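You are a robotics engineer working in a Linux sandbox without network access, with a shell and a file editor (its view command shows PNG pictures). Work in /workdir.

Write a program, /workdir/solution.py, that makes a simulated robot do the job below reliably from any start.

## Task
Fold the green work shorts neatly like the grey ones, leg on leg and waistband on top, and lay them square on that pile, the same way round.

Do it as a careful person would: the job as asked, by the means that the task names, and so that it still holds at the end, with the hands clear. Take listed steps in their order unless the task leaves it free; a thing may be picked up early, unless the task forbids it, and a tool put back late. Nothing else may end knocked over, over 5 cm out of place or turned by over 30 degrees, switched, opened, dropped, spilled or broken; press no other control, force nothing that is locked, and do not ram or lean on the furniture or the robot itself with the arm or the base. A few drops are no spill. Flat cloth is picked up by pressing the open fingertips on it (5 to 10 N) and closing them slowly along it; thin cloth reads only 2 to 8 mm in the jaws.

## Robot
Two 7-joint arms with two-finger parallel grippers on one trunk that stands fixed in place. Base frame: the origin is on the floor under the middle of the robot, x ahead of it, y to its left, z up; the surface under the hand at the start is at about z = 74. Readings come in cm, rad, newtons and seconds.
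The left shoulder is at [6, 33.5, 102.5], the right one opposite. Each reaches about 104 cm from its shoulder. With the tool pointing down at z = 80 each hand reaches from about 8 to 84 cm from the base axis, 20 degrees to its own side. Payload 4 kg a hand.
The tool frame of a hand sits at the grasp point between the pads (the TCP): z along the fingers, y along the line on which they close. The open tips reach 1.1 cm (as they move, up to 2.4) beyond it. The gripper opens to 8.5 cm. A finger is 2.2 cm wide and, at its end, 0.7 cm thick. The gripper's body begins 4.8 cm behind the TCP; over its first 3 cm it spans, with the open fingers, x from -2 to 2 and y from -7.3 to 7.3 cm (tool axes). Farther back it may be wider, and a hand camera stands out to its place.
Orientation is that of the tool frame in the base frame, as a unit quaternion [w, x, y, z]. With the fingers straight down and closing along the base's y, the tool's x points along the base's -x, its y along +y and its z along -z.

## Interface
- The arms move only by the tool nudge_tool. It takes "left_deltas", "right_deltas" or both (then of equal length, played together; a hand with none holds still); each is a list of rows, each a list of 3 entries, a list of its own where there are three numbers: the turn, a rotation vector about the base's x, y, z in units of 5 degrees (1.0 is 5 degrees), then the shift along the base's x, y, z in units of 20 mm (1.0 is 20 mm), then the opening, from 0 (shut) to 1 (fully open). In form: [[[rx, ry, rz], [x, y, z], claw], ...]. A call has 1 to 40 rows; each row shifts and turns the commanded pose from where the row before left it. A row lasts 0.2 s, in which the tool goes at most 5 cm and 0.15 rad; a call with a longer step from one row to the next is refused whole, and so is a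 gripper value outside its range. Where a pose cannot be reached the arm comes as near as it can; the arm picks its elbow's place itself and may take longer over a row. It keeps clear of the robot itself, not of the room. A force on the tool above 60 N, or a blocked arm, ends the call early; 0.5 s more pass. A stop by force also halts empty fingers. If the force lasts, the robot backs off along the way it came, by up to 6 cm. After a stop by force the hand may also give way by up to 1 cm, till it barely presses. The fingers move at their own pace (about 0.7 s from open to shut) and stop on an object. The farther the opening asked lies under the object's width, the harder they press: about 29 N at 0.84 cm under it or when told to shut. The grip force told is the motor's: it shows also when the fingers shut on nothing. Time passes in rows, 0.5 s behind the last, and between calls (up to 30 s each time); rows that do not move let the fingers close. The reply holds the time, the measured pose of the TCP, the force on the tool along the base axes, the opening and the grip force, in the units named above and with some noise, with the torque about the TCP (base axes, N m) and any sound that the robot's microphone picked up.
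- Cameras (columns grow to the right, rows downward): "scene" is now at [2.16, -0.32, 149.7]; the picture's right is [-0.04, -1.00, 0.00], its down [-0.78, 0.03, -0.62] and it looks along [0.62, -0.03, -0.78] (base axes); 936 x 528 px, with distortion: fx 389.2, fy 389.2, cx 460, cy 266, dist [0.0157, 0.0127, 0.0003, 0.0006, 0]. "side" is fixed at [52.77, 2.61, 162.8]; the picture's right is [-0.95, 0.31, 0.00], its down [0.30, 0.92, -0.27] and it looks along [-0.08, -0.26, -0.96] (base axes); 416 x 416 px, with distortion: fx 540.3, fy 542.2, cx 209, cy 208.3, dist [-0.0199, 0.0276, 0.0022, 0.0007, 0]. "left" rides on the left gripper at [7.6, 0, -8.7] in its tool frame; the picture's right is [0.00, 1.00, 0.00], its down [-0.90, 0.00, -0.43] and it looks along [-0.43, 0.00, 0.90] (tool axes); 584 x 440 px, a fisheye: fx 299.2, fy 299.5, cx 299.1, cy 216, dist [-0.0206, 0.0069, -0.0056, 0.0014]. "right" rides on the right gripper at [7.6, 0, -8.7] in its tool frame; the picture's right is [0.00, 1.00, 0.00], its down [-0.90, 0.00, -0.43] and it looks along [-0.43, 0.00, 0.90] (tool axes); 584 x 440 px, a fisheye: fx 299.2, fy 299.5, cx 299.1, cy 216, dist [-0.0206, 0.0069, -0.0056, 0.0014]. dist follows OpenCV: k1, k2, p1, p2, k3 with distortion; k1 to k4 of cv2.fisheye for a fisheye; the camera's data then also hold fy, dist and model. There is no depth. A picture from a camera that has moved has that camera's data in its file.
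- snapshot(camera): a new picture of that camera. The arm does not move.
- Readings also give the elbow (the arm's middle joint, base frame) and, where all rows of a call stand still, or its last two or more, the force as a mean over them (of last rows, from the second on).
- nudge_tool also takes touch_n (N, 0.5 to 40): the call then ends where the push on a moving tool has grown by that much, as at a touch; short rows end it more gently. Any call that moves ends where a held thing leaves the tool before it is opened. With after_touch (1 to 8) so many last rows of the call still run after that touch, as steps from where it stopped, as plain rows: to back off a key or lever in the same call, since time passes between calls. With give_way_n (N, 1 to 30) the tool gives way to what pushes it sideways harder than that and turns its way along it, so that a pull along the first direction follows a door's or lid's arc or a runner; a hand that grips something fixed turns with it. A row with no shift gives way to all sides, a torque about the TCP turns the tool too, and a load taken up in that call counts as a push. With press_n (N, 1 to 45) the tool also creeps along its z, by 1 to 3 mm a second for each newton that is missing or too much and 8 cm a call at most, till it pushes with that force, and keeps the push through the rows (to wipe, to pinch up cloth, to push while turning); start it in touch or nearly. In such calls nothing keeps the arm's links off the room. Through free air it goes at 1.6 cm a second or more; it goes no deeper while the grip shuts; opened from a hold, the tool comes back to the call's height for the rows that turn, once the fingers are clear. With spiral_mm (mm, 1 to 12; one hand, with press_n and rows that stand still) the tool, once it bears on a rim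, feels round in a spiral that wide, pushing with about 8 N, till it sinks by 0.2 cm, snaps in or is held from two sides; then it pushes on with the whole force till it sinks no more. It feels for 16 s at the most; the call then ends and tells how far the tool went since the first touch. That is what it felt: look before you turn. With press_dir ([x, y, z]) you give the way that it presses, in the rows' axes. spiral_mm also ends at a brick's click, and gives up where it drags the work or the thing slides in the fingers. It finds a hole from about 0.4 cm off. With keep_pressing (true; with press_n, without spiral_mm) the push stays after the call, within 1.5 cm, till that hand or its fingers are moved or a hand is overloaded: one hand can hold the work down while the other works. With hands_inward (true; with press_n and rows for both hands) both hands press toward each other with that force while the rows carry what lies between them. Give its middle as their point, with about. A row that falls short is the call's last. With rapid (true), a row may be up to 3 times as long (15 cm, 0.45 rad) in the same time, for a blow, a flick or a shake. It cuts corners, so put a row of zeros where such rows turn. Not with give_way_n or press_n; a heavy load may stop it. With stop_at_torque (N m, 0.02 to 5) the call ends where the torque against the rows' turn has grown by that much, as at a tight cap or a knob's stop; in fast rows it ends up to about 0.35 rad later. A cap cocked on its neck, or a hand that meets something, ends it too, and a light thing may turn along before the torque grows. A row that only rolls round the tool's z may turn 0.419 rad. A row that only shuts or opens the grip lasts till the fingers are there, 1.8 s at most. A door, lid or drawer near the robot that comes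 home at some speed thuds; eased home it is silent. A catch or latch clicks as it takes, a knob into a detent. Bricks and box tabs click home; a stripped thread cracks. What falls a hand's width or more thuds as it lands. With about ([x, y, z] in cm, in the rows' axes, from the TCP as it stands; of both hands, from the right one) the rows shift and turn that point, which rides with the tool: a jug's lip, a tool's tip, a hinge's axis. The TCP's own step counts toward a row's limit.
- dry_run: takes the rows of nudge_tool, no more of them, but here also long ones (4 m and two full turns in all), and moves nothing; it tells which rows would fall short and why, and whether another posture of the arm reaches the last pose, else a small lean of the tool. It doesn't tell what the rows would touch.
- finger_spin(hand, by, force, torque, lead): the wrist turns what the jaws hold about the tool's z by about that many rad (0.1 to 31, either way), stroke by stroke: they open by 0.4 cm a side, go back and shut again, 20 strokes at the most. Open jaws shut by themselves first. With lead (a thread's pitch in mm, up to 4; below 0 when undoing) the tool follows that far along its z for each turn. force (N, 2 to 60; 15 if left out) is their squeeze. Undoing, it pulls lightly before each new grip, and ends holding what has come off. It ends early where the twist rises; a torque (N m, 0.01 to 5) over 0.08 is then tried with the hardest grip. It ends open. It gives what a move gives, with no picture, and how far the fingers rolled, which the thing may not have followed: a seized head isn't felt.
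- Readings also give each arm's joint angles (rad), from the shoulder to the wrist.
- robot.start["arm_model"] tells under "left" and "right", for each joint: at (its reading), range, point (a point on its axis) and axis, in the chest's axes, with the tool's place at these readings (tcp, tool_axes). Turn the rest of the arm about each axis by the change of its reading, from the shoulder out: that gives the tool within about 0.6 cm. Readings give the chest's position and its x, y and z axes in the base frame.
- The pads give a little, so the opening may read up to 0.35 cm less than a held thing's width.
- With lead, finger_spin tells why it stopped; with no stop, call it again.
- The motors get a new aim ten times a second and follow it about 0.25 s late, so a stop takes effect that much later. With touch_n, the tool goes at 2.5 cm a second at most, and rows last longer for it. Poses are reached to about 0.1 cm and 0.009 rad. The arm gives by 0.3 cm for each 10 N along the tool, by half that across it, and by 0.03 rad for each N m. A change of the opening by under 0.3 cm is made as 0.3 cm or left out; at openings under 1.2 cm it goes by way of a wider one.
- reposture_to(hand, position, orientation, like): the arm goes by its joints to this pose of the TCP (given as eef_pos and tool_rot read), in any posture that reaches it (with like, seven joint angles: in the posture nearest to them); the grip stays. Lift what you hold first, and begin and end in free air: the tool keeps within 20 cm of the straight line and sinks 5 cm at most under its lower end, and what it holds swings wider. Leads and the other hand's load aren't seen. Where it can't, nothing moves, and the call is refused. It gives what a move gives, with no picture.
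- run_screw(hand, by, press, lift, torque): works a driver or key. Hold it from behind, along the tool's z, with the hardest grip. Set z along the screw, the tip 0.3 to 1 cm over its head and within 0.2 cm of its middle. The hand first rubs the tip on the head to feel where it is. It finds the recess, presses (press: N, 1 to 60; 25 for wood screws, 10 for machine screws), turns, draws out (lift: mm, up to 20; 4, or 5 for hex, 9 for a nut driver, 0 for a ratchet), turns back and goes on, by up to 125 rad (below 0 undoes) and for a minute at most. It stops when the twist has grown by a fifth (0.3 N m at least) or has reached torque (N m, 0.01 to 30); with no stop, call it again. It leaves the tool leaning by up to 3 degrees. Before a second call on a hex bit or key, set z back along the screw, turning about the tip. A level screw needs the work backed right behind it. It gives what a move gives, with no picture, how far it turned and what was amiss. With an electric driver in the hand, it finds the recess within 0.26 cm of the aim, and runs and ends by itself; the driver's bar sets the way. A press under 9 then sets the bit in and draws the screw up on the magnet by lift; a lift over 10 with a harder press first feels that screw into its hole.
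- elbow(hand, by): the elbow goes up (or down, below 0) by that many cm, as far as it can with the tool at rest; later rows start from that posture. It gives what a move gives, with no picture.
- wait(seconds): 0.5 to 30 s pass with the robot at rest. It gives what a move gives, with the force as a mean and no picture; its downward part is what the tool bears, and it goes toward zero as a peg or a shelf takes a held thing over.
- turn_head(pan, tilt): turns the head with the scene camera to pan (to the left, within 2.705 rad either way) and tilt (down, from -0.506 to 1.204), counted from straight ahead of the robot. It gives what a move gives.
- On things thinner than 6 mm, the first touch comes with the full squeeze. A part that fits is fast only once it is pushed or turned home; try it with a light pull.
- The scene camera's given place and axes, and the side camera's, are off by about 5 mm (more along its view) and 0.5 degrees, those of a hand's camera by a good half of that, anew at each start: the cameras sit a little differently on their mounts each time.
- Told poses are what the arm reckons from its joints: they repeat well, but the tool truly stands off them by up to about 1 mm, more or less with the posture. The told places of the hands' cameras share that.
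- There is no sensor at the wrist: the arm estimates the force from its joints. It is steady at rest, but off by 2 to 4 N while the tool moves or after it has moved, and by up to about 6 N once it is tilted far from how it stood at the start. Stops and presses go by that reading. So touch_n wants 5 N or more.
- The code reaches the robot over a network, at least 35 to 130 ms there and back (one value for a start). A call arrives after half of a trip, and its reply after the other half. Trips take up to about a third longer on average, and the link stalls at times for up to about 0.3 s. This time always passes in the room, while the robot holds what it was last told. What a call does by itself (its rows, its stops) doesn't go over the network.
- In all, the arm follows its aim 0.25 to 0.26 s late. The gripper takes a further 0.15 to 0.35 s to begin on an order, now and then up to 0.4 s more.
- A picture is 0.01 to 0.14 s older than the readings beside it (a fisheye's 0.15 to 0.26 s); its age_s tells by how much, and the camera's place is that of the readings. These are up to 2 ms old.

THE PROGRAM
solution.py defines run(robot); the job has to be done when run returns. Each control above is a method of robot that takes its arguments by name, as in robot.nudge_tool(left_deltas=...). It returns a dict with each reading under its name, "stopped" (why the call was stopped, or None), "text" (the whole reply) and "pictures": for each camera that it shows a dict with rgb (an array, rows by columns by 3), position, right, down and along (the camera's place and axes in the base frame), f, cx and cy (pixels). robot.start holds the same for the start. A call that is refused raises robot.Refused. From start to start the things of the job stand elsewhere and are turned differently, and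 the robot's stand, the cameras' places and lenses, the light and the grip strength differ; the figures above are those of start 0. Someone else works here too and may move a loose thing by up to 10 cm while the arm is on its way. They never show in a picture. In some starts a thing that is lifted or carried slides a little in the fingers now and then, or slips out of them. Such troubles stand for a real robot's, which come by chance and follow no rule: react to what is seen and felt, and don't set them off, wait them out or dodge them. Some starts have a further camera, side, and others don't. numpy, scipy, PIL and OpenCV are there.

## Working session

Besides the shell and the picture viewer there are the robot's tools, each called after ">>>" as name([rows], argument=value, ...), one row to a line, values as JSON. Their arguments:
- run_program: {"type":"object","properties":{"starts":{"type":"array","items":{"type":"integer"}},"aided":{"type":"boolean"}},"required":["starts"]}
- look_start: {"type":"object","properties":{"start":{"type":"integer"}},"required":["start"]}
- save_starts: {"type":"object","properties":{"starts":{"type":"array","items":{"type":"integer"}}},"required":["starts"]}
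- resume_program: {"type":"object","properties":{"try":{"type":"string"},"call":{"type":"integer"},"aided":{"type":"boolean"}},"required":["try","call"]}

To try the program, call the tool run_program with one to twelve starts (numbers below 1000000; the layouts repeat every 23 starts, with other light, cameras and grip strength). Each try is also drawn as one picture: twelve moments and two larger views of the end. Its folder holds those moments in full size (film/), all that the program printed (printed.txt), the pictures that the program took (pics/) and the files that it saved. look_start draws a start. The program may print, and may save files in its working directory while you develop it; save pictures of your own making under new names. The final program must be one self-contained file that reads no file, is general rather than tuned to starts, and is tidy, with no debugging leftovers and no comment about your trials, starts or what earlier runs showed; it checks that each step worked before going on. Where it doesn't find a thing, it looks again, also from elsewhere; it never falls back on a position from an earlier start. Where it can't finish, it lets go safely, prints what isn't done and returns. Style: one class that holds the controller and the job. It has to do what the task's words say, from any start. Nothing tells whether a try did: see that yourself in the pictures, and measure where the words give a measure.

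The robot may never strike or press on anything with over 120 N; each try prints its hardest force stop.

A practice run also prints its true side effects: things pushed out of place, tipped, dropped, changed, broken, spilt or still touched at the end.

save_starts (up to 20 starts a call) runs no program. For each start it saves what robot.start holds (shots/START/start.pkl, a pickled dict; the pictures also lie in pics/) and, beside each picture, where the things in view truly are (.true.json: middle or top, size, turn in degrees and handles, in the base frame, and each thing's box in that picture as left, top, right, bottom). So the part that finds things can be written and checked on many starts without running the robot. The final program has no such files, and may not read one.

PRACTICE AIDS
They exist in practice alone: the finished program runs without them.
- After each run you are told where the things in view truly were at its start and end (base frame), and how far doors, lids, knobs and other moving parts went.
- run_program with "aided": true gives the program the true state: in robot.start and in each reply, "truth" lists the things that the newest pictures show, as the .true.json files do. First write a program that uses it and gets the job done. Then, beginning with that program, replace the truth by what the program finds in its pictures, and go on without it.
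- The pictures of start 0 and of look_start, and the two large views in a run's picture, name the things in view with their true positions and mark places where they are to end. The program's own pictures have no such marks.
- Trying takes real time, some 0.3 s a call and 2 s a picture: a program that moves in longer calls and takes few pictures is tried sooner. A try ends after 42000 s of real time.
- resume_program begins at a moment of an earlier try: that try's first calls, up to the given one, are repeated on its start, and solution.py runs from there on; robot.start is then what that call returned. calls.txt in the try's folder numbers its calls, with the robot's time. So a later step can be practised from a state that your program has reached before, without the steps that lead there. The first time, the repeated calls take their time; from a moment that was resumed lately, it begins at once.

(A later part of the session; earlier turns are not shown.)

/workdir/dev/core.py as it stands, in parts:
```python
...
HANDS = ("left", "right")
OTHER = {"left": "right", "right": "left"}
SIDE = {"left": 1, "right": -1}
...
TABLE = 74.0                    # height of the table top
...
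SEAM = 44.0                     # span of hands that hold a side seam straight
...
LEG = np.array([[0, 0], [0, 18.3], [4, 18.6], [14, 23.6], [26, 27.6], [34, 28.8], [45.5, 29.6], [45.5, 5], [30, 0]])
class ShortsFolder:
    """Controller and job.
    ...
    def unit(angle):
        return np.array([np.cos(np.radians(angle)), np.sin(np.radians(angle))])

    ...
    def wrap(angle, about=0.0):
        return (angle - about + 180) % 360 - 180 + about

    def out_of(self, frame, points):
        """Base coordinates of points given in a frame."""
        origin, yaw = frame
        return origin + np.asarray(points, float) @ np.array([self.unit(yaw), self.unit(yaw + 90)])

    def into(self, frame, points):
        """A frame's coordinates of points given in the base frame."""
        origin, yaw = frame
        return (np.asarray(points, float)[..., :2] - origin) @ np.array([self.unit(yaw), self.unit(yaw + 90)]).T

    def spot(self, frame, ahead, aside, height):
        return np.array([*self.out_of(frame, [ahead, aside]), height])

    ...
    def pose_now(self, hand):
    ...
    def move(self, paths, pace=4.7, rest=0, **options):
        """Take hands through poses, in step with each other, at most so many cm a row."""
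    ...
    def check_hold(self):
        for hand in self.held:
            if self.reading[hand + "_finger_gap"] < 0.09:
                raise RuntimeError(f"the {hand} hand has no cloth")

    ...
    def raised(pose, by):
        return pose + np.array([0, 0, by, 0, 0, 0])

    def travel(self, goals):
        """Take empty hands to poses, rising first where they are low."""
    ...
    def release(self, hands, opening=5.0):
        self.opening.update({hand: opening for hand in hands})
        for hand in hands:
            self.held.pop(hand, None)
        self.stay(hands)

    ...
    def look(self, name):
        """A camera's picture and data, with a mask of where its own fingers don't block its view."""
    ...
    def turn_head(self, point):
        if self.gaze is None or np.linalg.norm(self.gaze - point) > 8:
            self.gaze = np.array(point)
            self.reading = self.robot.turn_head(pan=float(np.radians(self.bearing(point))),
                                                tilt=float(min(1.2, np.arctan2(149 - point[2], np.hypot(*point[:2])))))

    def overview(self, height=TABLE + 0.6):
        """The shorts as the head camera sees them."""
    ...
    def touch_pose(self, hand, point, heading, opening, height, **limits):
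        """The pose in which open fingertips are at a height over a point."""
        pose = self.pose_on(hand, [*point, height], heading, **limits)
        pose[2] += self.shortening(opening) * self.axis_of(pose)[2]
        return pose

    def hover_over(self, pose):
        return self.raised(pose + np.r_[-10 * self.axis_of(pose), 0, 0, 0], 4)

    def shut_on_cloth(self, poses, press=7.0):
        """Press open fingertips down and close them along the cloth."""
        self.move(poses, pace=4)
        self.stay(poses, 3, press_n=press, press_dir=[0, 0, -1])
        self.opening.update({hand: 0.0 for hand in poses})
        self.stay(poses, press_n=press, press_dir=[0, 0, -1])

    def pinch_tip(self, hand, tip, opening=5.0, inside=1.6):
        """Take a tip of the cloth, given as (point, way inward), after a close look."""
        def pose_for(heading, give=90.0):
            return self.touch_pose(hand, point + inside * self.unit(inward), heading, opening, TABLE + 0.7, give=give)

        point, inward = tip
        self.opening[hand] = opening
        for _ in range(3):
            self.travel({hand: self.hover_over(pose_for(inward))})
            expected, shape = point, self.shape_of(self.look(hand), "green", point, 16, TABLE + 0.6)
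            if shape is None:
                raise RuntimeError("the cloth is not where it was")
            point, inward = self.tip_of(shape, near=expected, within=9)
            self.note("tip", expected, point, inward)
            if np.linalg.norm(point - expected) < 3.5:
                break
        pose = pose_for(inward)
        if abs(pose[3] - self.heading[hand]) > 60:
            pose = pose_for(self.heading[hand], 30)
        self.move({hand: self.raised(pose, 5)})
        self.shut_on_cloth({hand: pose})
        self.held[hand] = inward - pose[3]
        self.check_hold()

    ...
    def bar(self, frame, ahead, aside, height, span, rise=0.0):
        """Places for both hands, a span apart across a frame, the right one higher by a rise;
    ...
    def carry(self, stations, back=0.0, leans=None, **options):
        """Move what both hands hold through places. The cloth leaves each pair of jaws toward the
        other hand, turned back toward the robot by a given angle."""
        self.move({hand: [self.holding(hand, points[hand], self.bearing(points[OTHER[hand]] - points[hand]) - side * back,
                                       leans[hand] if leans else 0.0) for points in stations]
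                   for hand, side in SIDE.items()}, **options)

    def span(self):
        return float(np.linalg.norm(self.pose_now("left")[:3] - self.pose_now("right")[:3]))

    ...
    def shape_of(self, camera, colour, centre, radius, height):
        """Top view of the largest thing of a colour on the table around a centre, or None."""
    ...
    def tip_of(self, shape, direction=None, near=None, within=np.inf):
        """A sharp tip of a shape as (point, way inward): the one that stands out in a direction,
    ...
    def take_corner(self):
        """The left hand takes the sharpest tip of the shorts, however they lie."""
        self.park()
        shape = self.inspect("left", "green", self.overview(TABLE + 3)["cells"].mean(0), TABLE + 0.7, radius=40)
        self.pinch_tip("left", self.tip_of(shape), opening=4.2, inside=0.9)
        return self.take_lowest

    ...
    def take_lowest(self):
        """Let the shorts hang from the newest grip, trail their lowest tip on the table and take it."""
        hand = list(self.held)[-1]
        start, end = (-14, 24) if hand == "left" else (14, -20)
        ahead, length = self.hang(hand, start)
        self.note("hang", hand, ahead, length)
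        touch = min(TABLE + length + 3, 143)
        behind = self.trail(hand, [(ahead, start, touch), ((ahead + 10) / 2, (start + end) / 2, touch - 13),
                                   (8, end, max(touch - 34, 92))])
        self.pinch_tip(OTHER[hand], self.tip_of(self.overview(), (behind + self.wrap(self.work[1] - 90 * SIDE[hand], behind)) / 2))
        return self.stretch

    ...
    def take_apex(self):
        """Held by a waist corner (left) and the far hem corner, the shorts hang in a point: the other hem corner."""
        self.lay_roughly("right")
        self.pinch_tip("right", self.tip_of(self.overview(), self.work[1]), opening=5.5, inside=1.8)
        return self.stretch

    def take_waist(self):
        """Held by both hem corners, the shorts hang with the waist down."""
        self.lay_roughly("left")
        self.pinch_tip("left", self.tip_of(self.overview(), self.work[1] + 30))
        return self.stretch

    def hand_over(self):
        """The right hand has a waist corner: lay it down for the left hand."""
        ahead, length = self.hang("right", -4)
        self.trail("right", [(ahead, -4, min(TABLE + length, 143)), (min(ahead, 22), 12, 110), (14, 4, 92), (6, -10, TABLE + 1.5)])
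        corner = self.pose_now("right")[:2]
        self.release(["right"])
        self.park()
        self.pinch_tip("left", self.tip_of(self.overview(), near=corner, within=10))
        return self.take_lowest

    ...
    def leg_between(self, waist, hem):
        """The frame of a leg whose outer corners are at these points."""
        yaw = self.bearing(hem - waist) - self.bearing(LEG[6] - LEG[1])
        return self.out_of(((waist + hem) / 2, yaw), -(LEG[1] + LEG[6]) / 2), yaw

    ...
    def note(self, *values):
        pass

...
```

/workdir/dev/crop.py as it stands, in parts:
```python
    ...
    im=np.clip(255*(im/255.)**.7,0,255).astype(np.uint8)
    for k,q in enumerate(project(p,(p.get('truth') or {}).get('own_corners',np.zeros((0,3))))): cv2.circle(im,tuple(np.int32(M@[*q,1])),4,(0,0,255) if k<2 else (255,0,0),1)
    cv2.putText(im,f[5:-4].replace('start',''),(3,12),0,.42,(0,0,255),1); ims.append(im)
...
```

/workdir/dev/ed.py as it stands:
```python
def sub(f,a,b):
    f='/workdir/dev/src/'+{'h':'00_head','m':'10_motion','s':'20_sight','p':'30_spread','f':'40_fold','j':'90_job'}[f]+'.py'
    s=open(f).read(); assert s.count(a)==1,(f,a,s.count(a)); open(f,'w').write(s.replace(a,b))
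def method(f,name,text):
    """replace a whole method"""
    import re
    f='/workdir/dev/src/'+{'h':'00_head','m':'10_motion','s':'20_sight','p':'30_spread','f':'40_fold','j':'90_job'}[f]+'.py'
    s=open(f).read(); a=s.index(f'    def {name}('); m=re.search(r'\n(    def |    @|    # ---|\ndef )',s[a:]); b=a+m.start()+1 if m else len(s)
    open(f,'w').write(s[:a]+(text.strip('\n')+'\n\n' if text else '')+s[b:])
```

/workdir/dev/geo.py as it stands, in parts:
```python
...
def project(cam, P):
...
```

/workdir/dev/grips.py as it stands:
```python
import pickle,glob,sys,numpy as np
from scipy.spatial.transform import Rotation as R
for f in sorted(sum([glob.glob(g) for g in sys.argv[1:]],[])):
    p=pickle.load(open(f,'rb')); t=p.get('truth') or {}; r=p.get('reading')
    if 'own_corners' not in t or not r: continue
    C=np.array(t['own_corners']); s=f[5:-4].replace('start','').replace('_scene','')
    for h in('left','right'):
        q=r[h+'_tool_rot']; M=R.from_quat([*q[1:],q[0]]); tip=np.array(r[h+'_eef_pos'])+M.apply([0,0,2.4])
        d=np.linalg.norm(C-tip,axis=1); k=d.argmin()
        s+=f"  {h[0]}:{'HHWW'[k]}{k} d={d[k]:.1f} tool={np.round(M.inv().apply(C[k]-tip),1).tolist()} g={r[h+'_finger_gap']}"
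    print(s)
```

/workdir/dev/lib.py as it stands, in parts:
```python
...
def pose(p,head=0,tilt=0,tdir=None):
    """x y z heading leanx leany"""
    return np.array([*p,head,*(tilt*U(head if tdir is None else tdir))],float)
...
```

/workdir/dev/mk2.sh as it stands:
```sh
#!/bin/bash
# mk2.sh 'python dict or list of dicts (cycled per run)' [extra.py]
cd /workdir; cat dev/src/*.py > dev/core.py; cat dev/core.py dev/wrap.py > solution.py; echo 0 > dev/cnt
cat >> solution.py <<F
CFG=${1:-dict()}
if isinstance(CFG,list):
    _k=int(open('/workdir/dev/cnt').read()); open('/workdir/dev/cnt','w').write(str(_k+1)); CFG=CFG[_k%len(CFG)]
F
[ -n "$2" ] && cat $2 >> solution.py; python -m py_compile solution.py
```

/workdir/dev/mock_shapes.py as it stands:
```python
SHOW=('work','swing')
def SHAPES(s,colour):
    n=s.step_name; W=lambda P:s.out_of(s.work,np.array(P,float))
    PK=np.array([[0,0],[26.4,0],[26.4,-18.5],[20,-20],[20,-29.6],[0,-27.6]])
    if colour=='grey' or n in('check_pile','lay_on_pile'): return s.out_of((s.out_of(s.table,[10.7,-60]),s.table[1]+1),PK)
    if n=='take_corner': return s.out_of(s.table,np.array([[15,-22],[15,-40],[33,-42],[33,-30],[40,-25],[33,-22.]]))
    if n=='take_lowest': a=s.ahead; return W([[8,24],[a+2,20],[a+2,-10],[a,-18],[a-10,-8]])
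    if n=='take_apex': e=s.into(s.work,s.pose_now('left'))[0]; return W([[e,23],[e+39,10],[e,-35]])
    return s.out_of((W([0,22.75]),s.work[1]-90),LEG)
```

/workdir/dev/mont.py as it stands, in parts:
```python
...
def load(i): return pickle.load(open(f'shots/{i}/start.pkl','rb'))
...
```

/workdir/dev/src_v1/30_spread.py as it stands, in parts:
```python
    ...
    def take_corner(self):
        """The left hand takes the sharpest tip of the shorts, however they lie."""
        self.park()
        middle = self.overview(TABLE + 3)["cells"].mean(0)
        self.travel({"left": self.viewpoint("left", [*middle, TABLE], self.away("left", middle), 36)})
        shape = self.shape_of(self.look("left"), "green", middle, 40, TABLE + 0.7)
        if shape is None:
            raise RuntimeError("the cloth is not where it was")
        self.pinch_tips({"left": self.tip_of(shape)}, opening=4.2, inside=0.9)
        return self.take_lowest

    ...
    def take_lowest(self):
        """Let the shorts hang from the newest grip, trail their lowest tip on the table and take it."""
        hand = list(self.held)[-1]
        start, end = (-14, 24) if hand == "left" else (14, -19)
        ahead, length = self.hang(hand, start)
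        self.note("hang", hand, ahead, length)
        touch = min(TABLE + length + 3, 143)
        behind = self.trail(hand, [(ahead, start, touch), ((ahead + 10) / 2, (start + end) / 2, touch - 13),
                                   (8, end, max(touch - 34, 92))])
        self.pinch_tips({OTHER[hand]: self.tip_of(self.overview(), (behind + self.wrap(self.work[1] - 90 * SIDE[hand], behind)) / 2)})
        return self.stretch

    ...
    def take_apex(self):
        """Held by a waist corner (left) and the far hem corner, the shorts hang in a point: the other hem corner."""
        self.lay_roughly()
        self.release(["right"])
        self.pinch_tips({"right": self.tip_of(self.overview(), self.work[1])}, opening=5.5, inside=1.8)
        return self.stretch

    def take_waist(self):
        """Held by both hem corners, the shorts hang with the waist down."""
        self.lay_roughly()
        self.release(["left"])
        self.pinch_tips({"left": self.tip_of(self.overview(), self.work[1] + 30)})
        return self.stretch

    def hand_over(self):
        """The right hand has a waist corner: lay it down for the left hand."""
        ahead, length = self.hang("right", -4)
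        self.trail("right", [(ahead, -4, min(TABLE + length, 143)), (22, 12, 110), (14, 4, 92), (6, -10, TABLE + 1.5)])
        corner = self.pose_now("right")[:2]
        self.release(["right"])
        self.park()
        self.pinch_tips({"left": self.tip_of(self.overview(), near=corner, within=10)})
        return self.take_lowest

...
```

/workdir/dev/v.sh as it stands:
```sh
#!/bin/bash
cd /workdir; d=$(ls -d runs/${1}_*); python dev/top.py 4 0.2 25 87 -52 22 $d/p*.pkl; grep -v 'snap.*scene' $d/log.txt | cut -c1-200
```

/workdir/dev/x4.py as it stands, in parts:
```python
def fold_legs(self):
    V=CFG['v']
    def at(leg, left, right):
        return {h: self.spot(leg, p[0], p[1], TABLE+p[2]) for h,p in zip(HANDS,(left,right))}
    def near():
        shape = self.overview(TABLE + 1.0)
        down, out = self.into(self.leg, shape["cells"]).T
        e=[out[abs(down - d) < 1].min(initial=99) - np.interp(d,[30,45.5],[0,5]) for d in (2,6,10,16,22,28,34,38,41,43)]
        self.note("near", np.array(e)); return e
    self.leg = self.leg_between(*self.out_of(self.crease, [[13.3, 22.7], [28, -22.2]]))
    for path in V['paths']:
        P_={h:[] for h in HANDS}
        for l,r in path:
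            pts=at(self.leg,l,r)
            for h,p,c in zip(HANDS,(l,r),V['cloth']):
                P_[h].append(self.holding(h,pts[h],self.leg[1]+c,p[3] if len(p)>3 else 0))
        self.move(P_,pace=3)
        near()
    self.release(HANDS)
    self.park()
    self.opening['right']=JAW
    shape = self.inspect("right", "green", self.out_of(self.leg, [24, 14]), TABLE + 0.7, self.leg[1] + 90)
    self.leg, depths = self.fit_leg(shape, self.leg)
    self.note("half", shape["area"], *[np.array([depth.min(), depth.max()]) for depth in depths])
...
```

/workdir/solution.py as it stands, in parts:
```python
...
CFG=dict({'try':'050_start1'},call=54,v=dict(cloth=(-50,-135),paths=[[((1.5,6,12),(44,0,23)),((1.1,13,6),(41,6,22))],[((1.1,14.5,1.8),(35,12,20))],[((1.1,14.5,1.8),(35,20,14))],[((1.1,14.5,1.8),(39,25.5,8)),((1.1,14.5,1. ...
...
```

View /workdir/out/a.png

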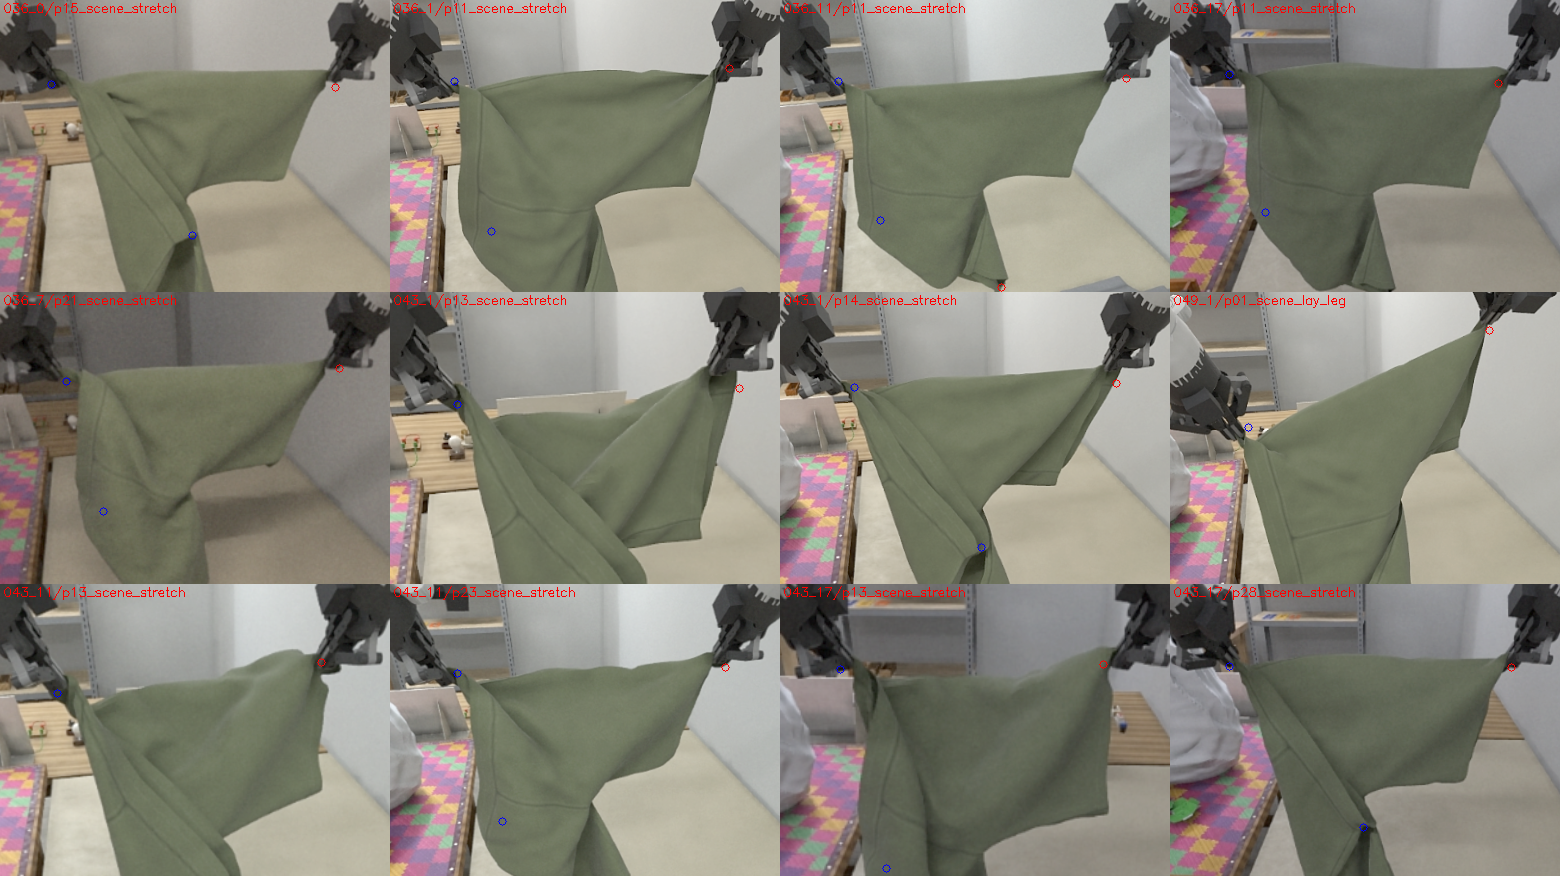

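```bash
cd /workdir && python - <<'E'
import sys; sys.path.insert(0,'dev')
from ed import *
method('m','pinch_tip','''
    def pinch_tips(self, tips, opening=5.0, inside=1.6):
        """Take tips of the cloth, given for each hand as (point, way inward), after a close look."""
        def pose_for(hand, heading=None, give=90.0):
            point, inward = tips[hand]
            return self.touch_pose(hand, point + inside * self.unit(inward), inward if heading is None else heading,
                                   opening, TABLE + 0.7, give=give)

        self.opening.update({hand: opening for hand in tips})
        unsure = list(tips)
        for _ in range(3):
            self.travel({hand: self.hover_over(pose_for(hand)) for hand in unsure})
            expected = {hand: tips[hand][0] for hand in unsure}
            tips.update({hand: self.tip_near(hand, point) for hand, point in expected.items()})
            self.note("tip", *[x for hand in unsure for x in (expected[hand], *tips[hand])])
            unsure = [hand for hand in unsure if np.linalg.norm(tips[hand][0] - expected[hand]) > 3.5]
            if not unsure:
                break
        poses = {hand: pose_for(hand) for hand in tips}
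        poses.update({hand: pose_for(hand, self.heading[hand], 30) for hand in tips if abs(poses[hand][3] - self.heading[hand]) > 60})
        self.move({hand: self.raised(pose, 5) for hand, pose in poses.items()})
        self.shut_on_cloth(poses)
        self.held.update({hand: tips[hand][1] - pose[3] for hand, pose in poses.items()})
        self.check_hold()

    def tip_near(self, hand, point):
        """The tip of the shorts that a hand's camera sees near a point."""
        shape = self.shape_of(self.look(hand), "green", point, 16, TABLE + 0.6)
        if shape is None:
            raise RuntimeError("the cloth is not where it was")
        return self.tip_of(shape, near=point, within=9)
''')
sub('p','self.pinch_tip("left", self.tip_of(shape), opening','self.pinch_tips({"left": self.tip_of(shape)}, opening')
sub('p','self.pinch_tip(OTHER[hand], self.tip_of(self.overview(), (behind + self.wrap(self.work[1] - 90 * SIDE[hand], behind)) / 2))','self.pinch_tips({OTHER[hand]: self.tip_of(self.overview(), (behind + self.wrap(self.work[1] - 90 * SIDE[hand], behind)) / 2)})')
sub('p','self.pinch_tip("right", self.tip_of(self.overview(), self.work[1]), opening','self.pinch_tips({"right": self.tip_of(self.overview(), self.work[1])}, opening')
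sub('p','self.pinch_tip("left", self.tip_of(self.overview(), self.work[1] + 30))','self.pinch_tips({"left": self.tip_of(self.overview(), self.work[1] + 30)})')
sub('p','self.pinch_tip("left", self.tip_of(self.overview(), near=corner, within=10))','self.pinch_tips({"left": self.tip_of(self.overview(), near=corner, within=10)})')
E
cat > dev/x5.py <<'E'
def take_seam(self):
    self.carry([self.bar(self.crease, -4, 0, TABLE + 4, SEAM-2)], back=80)
    self.release(HANDS)
    self.pinch_tips({hand: (self.out_of(self.crease, place), self.crease[1] + inward) for hand, place, inward in (("left", [14, 23], -135), ("right", [28, -22], 138))}, opening=4.6, inside=1.3)
    self.move({hand: self.raised(self.pose_now(hand), 4) for hand in HANDS})
    self.note('span', self.span())
    runway, far = self.runway(self.crease)
    self.carry([self.bar((self.crease[0],self.crease[1]+8), 14, 0, 100, SEAM, 8), self.bar(self.work, 20, 0, 122, SEAM, 12)], back=80)
    return self.lay_leg
ShortsFolder.take_seam=take_seam
E
cat dev/x4.py >> dev/x5.py
python - <<'E'
s=open('/workdir/dev/x5.py').read()
s=s.replace("""    for path in V['paths']:
""","""    for k,path in enumerate(V['paths']):
""").replace("""        near()
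""","""        if k==0:
            C=[self.tip_near(h,self.out_of(self.leg,LEG[i]))[0] for h,i in zip(HANDS,(1,6))]; self.leg=self.leg_between(*C)
            self.note("close", *[self.into(self.crease, point) for point in C], np.linalg.norm(C[0]-C[1]))
        near()
""")
open('/workdir/dev/x5.py','w').write(s)
E
bash dev/mk2.sh "dict({'try':'050_start1'},call=54,step='take_seam',v=dict(cloth=(-50,-115),paths=[[((2,0,14),(45,0,25)),((2,5,13),(45,8,22)),((1.5,9,12),(44.5,17,18))],[((1.1,14.5,8),(44.3,27,9))],[((1.1,16.5,1.8),(44.4,28.3,1.8))]]))" dev/x5.py
```

```text
(no output)
```

>>> resume_program(try="050_start1", call=54, aided=true)

```text
start 1: the program ran to its end; ended at 151 s after 28 calls; force stops 0; side effects: none; picture: runs/053_start1/film.png
truly, at the start (base frame, cm): green shorts middle [58.1, -19.5, 77.3], its own corners (two of the hem, then the upper outer ends) [[53.4, -18.3, 74.1], [53.3, -30.0, 74.1], [64.1, -32.0, 74.4], [67.5, -17.2, 74.3]], the middle of its top edge [59.8, -27.3, 74.1], 19% lying open; notched end middle [45.6, 30.6, 82.5], turned -91.0 degrees; sample box middle [64.1, 30.7, 82.6], turned -91.0 degrees; plain end middle [45.7, 35.4, 82.5], turned -91.0 degrees; folded grey shorts middle [50.2, -59.4, 76.4], turned -90.0 degrees; folded grey shorts middle [48.3, -60.9, 74.8], turned -92.0 degrees
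truly, at the end (base frame, cm): green shorts middle [54.6, -15.2, 74.8], its own corners (two of the hem, then the upper outer ends) [[76.1, -31.4, 74.8], [77.0, -34.9, 75.5], [52.8, 6.2, 76.4], [50.9, 8.8, 75.4]], the middle of its top edge [35.5, 3.0, 75.7], 47% lying open; notched end middle [45.6, 30.6, 82.5], turned -91.0 degrees; plain end middle [45.7, 35.4, 82.5], turned -91.0 degrees; sample box middle [64.1, 30.7, 82.6], turned -91.0 degrees; plywood back middle [47.6, 53.5, 81.1], turned -91.0 degrees
```

```bash
cd /workdir; bash dev/v.sh 053; python dev/grips.py 'runs/053*/p*scene_lay_leg.pkl'; d=runs/053_start1; python dev/top.py 4 0.2 25 87 -52 22 r:$d/p01* r:$d/p02* r:$d/p03* r:$d/p04* r:$d/p05* $d/p06* $d/p07* $d/p08* $d/p09*
```

```text
== take_seam at call 54 t=0
  55 t=104/28  l [32.8, 1.3, 80.4] F[0, 0, 0] g0.32 r [41.5, -40.0, 80.5] F[0, -2, 1] g0.27  
  56 t=106/49  l [32.8, 1.3, 80.4] F[0, 0, -1] g4.96 r [41.4, -40.0, 80.5] F[0, -2, 2] g5.0  
  57 t=111/70  l [49.1, 5.8, 90.8] F[2, 0, 0] g4.56 r [71.8, -33.5, 90.7] F[-1, -2, 0] g4.61  
  58 snap p01 left [[43.4, -39.1, 75.1], [72.1, -34.9, 75.2], [50.2, 6.7, 75.4], [31.4, 0.2, 78.2]] 79.0
  59 snap p02 right [[43.4, -39.1, 75.1], [72.1, -34.9, 75.2], [50.2, 6.7, 75.4], [31.4, 0.2, 78.2]] 79.0
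   # tip [49.9, 6.9] [50.7, 6.7] -118.5 [73.0, -34.2] [72.0, -34.6] 142.8
  60 t=112/76  l [50.1, 5.5, 81.9] F[0, 0, 0] g4.56 r [71.0, -33.9, 82.0] F[-1, -1, 1] g4.61  
  61 t=113/81  l [50.2, 5.6, 76.7] F[0, 0, 0] g4.56 r [70.9, -33.7, 76.7] F[-1, -3, 1] g4.61  
  62 t=114/96 P l [50.2, 5.6, 76.3] F[2, 2, 6] g4.61 r [70.9, -33.8, 76.4] F[0, -2, 3] g4.61  
  63 t=117/138 P l [50.1, 5.6, 76.5] F[-1, 2, 6] g0.48 r [71.0, -33.8, 76.6] F[-2, -2, 8] g0.27  
  64 t=118/152  l [50.1, 5.6, 80.0] F[1, 1, -1] g0.44 r [70.8, -33.7, 79.8] F[-1, 0, -1] g0.27  
   # span 44.4
  65 t=121/199  l [59.5, 5.3, 118.3] F[0, 1, -1] g0.44 r [60.6, -37.3, 130.2] F[-1, 0, -2] g0.24  
== lay_leg at call 65 t=121
  66 t=123/222  l [65.0, 5.4, 131.3] F[0, 2, -2] g0.44 r [65.7, -36.6, 145.9] F[-2, -1, -4] g0.24  
   # drape 44.1 1.0 48.5 72.0 1876.5
  68 t=126/256  l [86.1, -12.4, 134.5] F[-2, 1, 0] g0.44 r [74.3, -55.2, 137.4] F[-1, 1, 0] g0.24  
  69 t=132/312  l [27.8, 0.6, 91.2] F[1, 0, -1] g0.44 r [37.0, -41.4, 101.4] F[2, 0, 0] g0.24  
== fold_legs at call 69 t=132
  70 t=135/343  l [40.9, 2.2, 88.4] F[0, 1, -2] g0.44 r [60.6, -36.8, 94.4] F[0, -2, 0] g0.24  
  71 snap p04 left [[75.5, -31.7, 75.5], [62.9, -37.2, 92.5], [41.4, 3.0, 86.5], [51.0, 8.5, 75.8]] 93.4
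  72 snap p05 right [[75.5, -31.7, 75.4], [62.9, -37.3, 92.5], [41.4, 3.0, 86.5], [51.0, 8.5, 75.8]] 93.4
   # close [18.3, 18.6] [30.2, -20.1] 40.5
  73 t=137/362   
   # near [-4.0, -3.9, -3.3, -2.3, -1.5, -0.6, -1.0, -1.3, -1.8, -2.4]
  75 t=139/383  l [50.1, 4.3, 84.4] F[0, 0, 0] g0.44 r [73.5, -34.1, 85.4] F[-2, 0, 0] g0.24  
   # near [-0.5, -0.4, 0.0, 0.8, 1.9, 3.5, 3.1, 2.2, 1.4, 0.7]
  77 t=140/400  l [51.9, 4.8, 78.2] F[2, 0, 2] g0.44 r [74.8, -34.0, 78.2] F[0, -1, 2] g0.24  
   # near [-0.6, -0.4, 0.0, 0.7, 1.7, 3.3, 2.9, 2.0, 1.2, 0.6]
  79 t=142/422  l [52.0, 4.7, 78.2] F[1, 1, 0] g5.03 r [74.7, -34.0, 78.1] F[0, -1, 0] g5.03  
  80 t=147/439  l [41.6, 26.2, 102.4] F[0, 0, 0] g5.03 r [44.4, -59.8, 102.5] F[0, -3, -1] g5.03  
  81 t=151/444  r [51.4, -19.2, 102.7] F[2, -1, 0] g8.52  
  82 snap p09 right [[76.1, -31.4, 74.8], [77.0, -34.9, 75.5], [52.8, 6.2, 76.4], [50.9, 8.8, 75.4]] 77.6
   # half 1138.8 [0.3, 2.7] [-1.1, -0.6] [-0.0, 0.3] [-1.4, 0.2] [-0.7, -0.4] [-0.6, 0.2] [0.2, 1.1] [-1.4, 0.8] [-1.5, 0.7]
END
053_1/p03_lay_leg  l:W2 d=1.1 tool=[-1.1, -0.1, -0.4] g=0.44  r:H1 d=2.4 tool=[2.3, -0.1, -0.6] g=0.24
```

View /workdir/out/a.png

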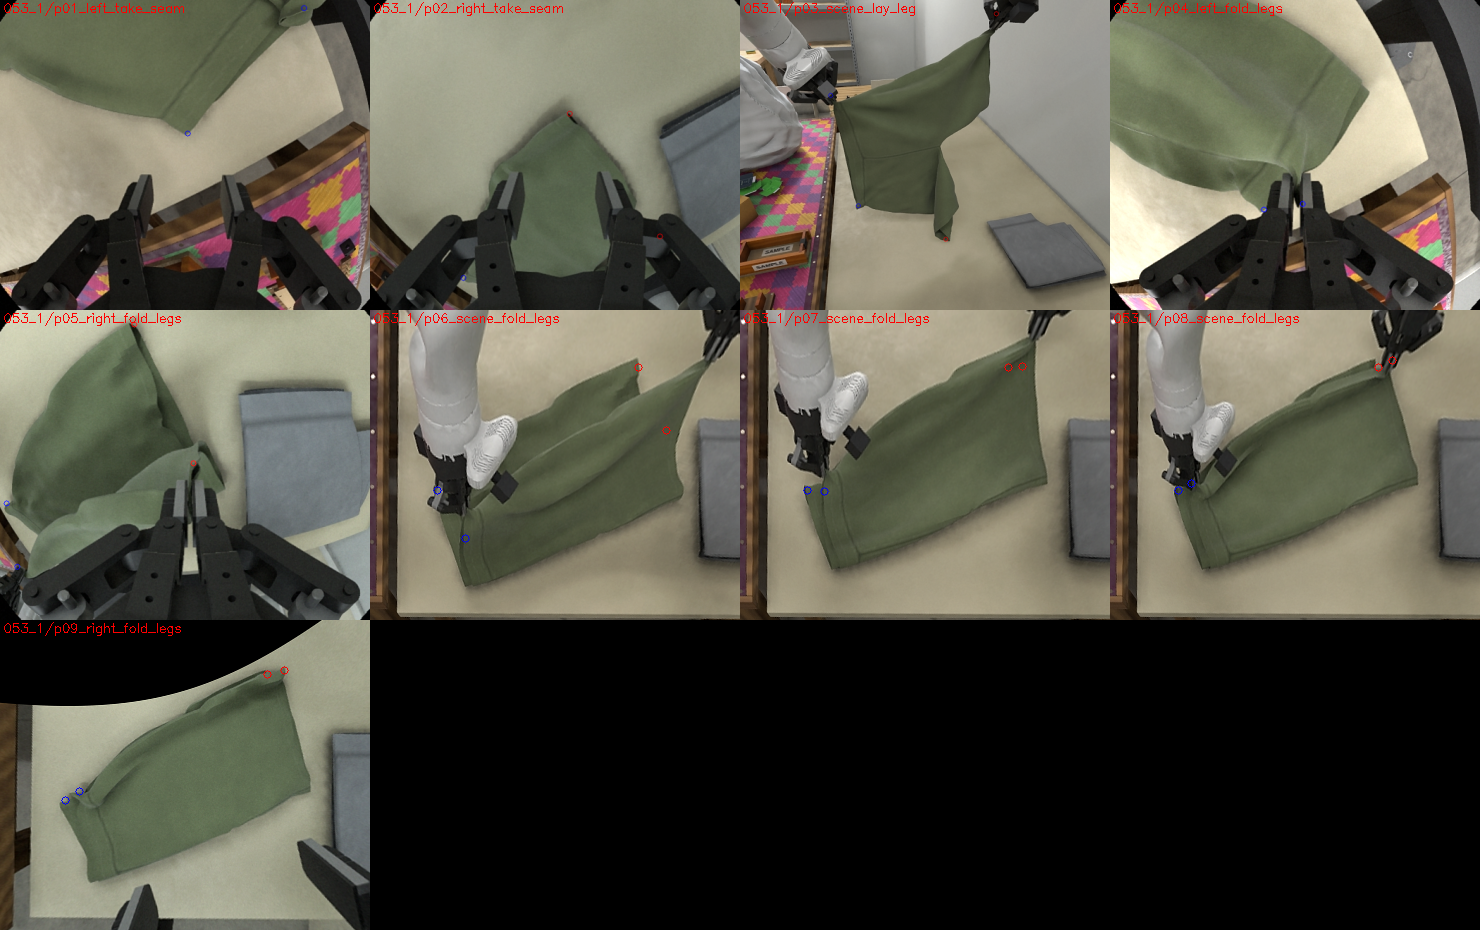

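```bash
cd /workdir && cat > dev/raw.py <<'E'
"""raw.py cols scale files"""
import sys,pickle,glob; sys.path.insert(0,'/workdir/dev')
from geo import *
cols=int(sys.argv[1]); s=float(sys.argv[2]); ims=[]
for g in sys.argv[3:]:
  for f in sorted(glob.glob(g))[-1:]:
    p=pickle.load(open(f,'rb')); im=p['rgb'][:,:,::-1].copy()
    for k,q in enumerate(project(p,(p.get('truth') or {}).get('own_corners',np.zeros((0,3))))): cv2.circle(im,tuple(np.int32(q)),3,(0,0,255) if k<2 else (255,0,0),1)
    im=im[:290,72:512] if im.shape[1]==584 else im[120:410,250:690]
    im=cv2.resize(im,None,fx=s,fy=s,interpolation=cv2.INTER_CUBIC if s>1 else cv2.INTER_AREA); im=np.clip(im*(200/max(60,np.percentile(im,80))),0,255).astype(np.uint8)
    cv2.putText(im,f[5:-4].replace('start',''),(3,12),0,.42,(0,0,255),1); ims.append(im)
while len(ims)%cols: ims.append(ims[0]*0)
cv2.imwrite('/workdir/out/a.png',np.vstack([np.hstack(ims[i:i+cols]) for i in range(0,len(ims),cols)]))
E
python dev/raw.py 2 1.6 runs/053_start1/p05* runs/053_start1/p09*
```

```text
(no output)
```

View /workdir/out/a.png

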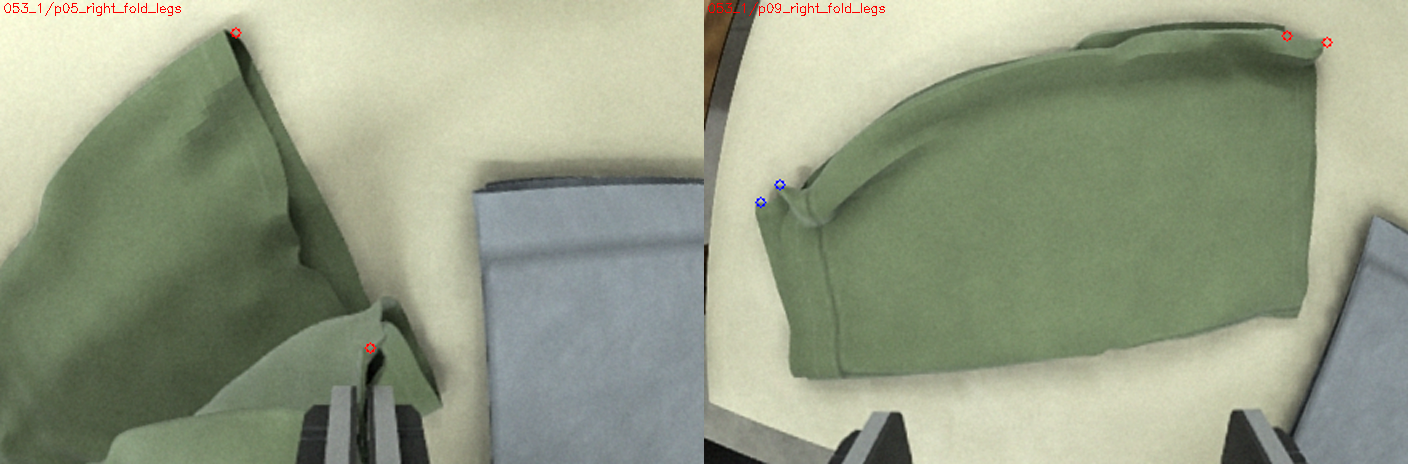

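```bash
cd /workdir && cat > dev/x6.py <<'E'
def lay_leg(self):
    V=CFG['v']; crease=self.crease
    def st(a,s,z,yaw,rise): return self.bar((self.out_of(crease,[a,s]),crease[1]+yaw),0,0,z,SEAM,rise)
    for path in V['lay']:
        self.carry([st(*p) for p in path], back=80, pace=4.4, rest=2)
        m=(self.pose_now('left')[:3]+self.pose_now('right')[:3])/2
        self.turn_head(self.spot(crease,25,-10,90)); self.look('scene')
    self.carry([st(*path[-1])], back=80, leans={'left':0,'right':30}); self.look('right')
ShortsFolder.lay_leg=lay_leg
E
python - <<'E'
import pickle,sys; sys.path.insert(0,'/workdir/dev')
from core import *
n,st=pickle.load(open('/workdir/runs/053_start1/ck65.pkl','rb')); s=ShortsFolder.__new__(ShortsFolder); s.__dict__.update(st)
print(s.crease,s.table,s.runway(s.crease)); r,far=s.runway(s.crease)
print([np.round(s.into(s.crease,s.out_of(r,p)),1) for p in ([far,0],[far-4,0],[.7*far,0],[18,2])])
E
python dev/mock.py
```

```text
(array([ 41. , -18.5]), np.float64(12.0)) (array([26. , 16.5]), np.float64(0.0)) ((array([ 32.19667159, -20.37120522]), np.float64(-16.0)), np.float64(54.0))
[array([ 38.7, -25.4]), array([ 35.1, -23.5]), array([ 24.4, -17.7]), array([ 7.8, -6.7])]
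0 t=112 check_pile [12, -34, 6, 53] [0] take_lowest.r.far=73 take_middle.r.far=73
1 t=113 check_pile [15, -35, 12, 54] [0] take_corner.l.far=73
2 t=77 fold_legs [20, -36, 20, 52] FAIL fold_legs=the cloth is not where it was
3 t=112 check_pile [12, -34, 6, 56] [0] take_corner.l.far=73 take_lowest.r.far=73
4 t=77 fold_legs [23, -34, 6, 58] take_lowest.r.far=74 stretch.l.steep=87 FAIL fold_legs=the cloth is not where it was
5 t=111 check_pile [7, -32, 0, 51] [0] stretch.l.steep=94
6 t=111 check_pile [9, -33, 2, 51] [0] lay_leg.r.steep=86
7 t=112 check_pile [12, -34, 6, 56] [0] take_corner.l.far=73 take_lowest.r.far=73
8 t=115 check_pile [13, -34, 20, 43] [36]
9 t=113 check_pile [13, -34, 6, 58] [0]
10 t=114 check_pile [11, -34, 6, 52] [6] take_middle.r.far=73
11 t=76 fold_legs [21, -34, 6, 57] FAIL fold_legs=the cloth is not where it was
12 t=112 check_pile [11, -33, 4, 56] [0] take_corner.l.far=73 take_lowest.r.far=73 take_middle.r.far=73
13 t=111 check_pile [19, -34, 6, 57] [0]
14 t=77 fold_legs [22, -35, 14, 54] take_apex.r.far=73 lay_leg.r.steep=84 FAIL fold_legs=the cloth is not where it was
15 t=111 check_pile [14, -34, 6, 55] [0]
16 t=78 fold_legs [23, -33, 2, 59] take_corner.l.steep=85 take_lowest.l.steep=87 stretch.l.steep=90 FAIL fold_legs=the cloth is not where it was
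17 t=109 check_pile [13, -34, 6, 53] [0] lay_leg.r.steep=85
18 t=112 check_pile [10, -33, 0, 54] [0] survey.r.steep=84 take_lowest.l.steep=84 stretch.l.steep=96 take_middle.l.steep=85
19 t=113 check_pile [14, -36, 20, 46] [18]
20 t=113 check_pile [15, -36, 20, 49] [9]
21 t=112 check_pile [14, -35, 18, 47] [9]
22 t=114 check_pile [15, -35, 18, 49] [18] survey.r.steep=103
```

```bash
cd /workdir && sed -i 's/s.out_of((W(\[0,22.75\]),s.work\[1\]-90),LEG)/s.out_of((s.out_of(s.crease,[-3,22.75]),s.crease[1]-87),LEG)/' dev/mock_shapes.py; bash dev/mk2.sh "dict({'try':'053_start1'},call=65,v=dict(lay=[[(25,-5,137,-12,10),(38.7,-25.4,136,-28,0)],[(35,-23.5,129,-28,0),(24.4,-17.7,121,-28,0)],[(16,-12,113.5,-23,2)],[(7.8,-6.7,106,-18,4)],[(-9,0,94,0,10)]]))" dev/x6.py
```

```text
(no output)
```

>>> resume_program(try="053_start1", call=65, aided=true)

```text
start 1: the program ran to its end; ended at 136 s after 13 calls; force stops 0; side effects: ws shorts is still touched; picture: runs/054_start1/film.png
truly, at the start (base frame, cm): green shorts middle [58.1, -19.5, 77.3], its own corners (two of the hem, then the upper outer ends) [[53.4, -18.3, 74.1], [53.3, -30.0, 74.1], [64.1, -32.0, 74.4], [67.5, -17.2, 74.3]], the middle of its top edge [59.8, -27.3, 74.1], 19% lying open; notched end middle [45.6, 30.6, 82.5], turned -91.0 degrees; sample box middle [64.1, 30.7, 82.6], turned -91.0 degrees; plain end middle [45.7, 35.4, 82.5], turned -91.0 degrees; folded grey shorts middle [50.2, -59.4, 76.4], turned -90.0 degrees; folded grey shorts middle [48.3, -60.9, 74.8], turned -92.0 degrees
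truly, at the end (base frame, cm): green shorts middle [43.5, -16.8, 79.9], its own corners (two of the hem, then the upper outer ends) [[74.2, -33.0, 74.7], [39.0, -41.3, 99.1], [28.7, 1.0, 89.5], [52.7, 8.4, 75.6]], the middle of its top edge [35.9, 5.5, 76.7], 62% lying open; folded grey shorts middle [50.2, -59.4, 76.4], turned -90.0 degrees; folded grey shorts middle [48.3, -60.9, 74.8], turned -92.0 degrees; notched end middle [45.6, 30.6, 82.5], turned -91.0 degrees; plain end middle [45.7, 35.4, 82.5], turned -91.0 degrees
```

```bash
cd /workdir; d=runs/054_start1; cut -c1-170 $d/log.txt; python dev/raw.py 3 1.15 $d/p0*
```

```text
== lay_leg at call 65 t=0
  66 t=124/72  l [85.2, -12.2, 136.2] F[-2, 1, 1] g0.44 r [73.4, -55.0, 137.4] F[-2, -1, -1] g0.24  
  67 t=126/94   
  68 snap p01 scene [[76.9, -36.9, 75.1], [76.0, -56.2, 138.2], [87.5, -12.4, 136.6], [91.1, -5.7, 101.5]] 138.2
  69 t=128/129  l [73.2, -8.6, 122.8] F[-1, 1, 0] g0.44 r [61.4, -51.6, 123.2] F[1, 0, 0] g0.24  
  70 snap p02 scene [[77.6, -36.7, 74.2], [64.0, -52.8, 122.5], [75.2, -8.9, 121.8], [80.9, -3.4, 87.2]] 122.6
  71 t=130/153  l [62.5, -4.8, 114.6] F[2, -1, -2] g0.44 r [54.4, -48.4, 116.9] F[0, -2, 1] g0.24  
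  72 snap p03 scene [[78.1, -36.8, 74.2], [57.0, -49.4, 115.7], [64.1, -4.9, 113.1], [64.6, 1.9, 78.2]] 116.0
  73 t=132/178  l [52.1, -1.4, 106.4] F[1, 0, -1] g0.44 r [47.5, -45.2, 110.4] F[2, 0, -1] g0.24  
  74 snap p04 scene [[78.2, -36.6, 74.6], [49.9, -45.9, 108.8], [53.3, -1.3, 104.6], [64.4, 4.2, 74.4]] 109.4
  75 t=135/213  l [27.8, 0.6, 91.4] F[2, -1, -1] g0.44 r [37.1, -41.4, 101.3] F[0, 1, 1] g0.24  
  76 snap p05 scene [[74.2, -33.0, 74.7], [39.1, -41.3, 99.1], [28.8, 1.0, 89.5], [52.7, 8.4, 75.6]] 100.5
  77 t=136/227  l [27.7, 0.6, 91.4] F[1, -1, -1] g0.44 r [37.1, -41.4, 101.4] F[0, 1, 0] g0.24  
  78 snap p06 right [[74.2, -33.0, 74.7], [39.0, -41.3, 99.1], [28.7, 1.0, 89.5], [52.7, 8.4, 75.6]] 100.6
END
```

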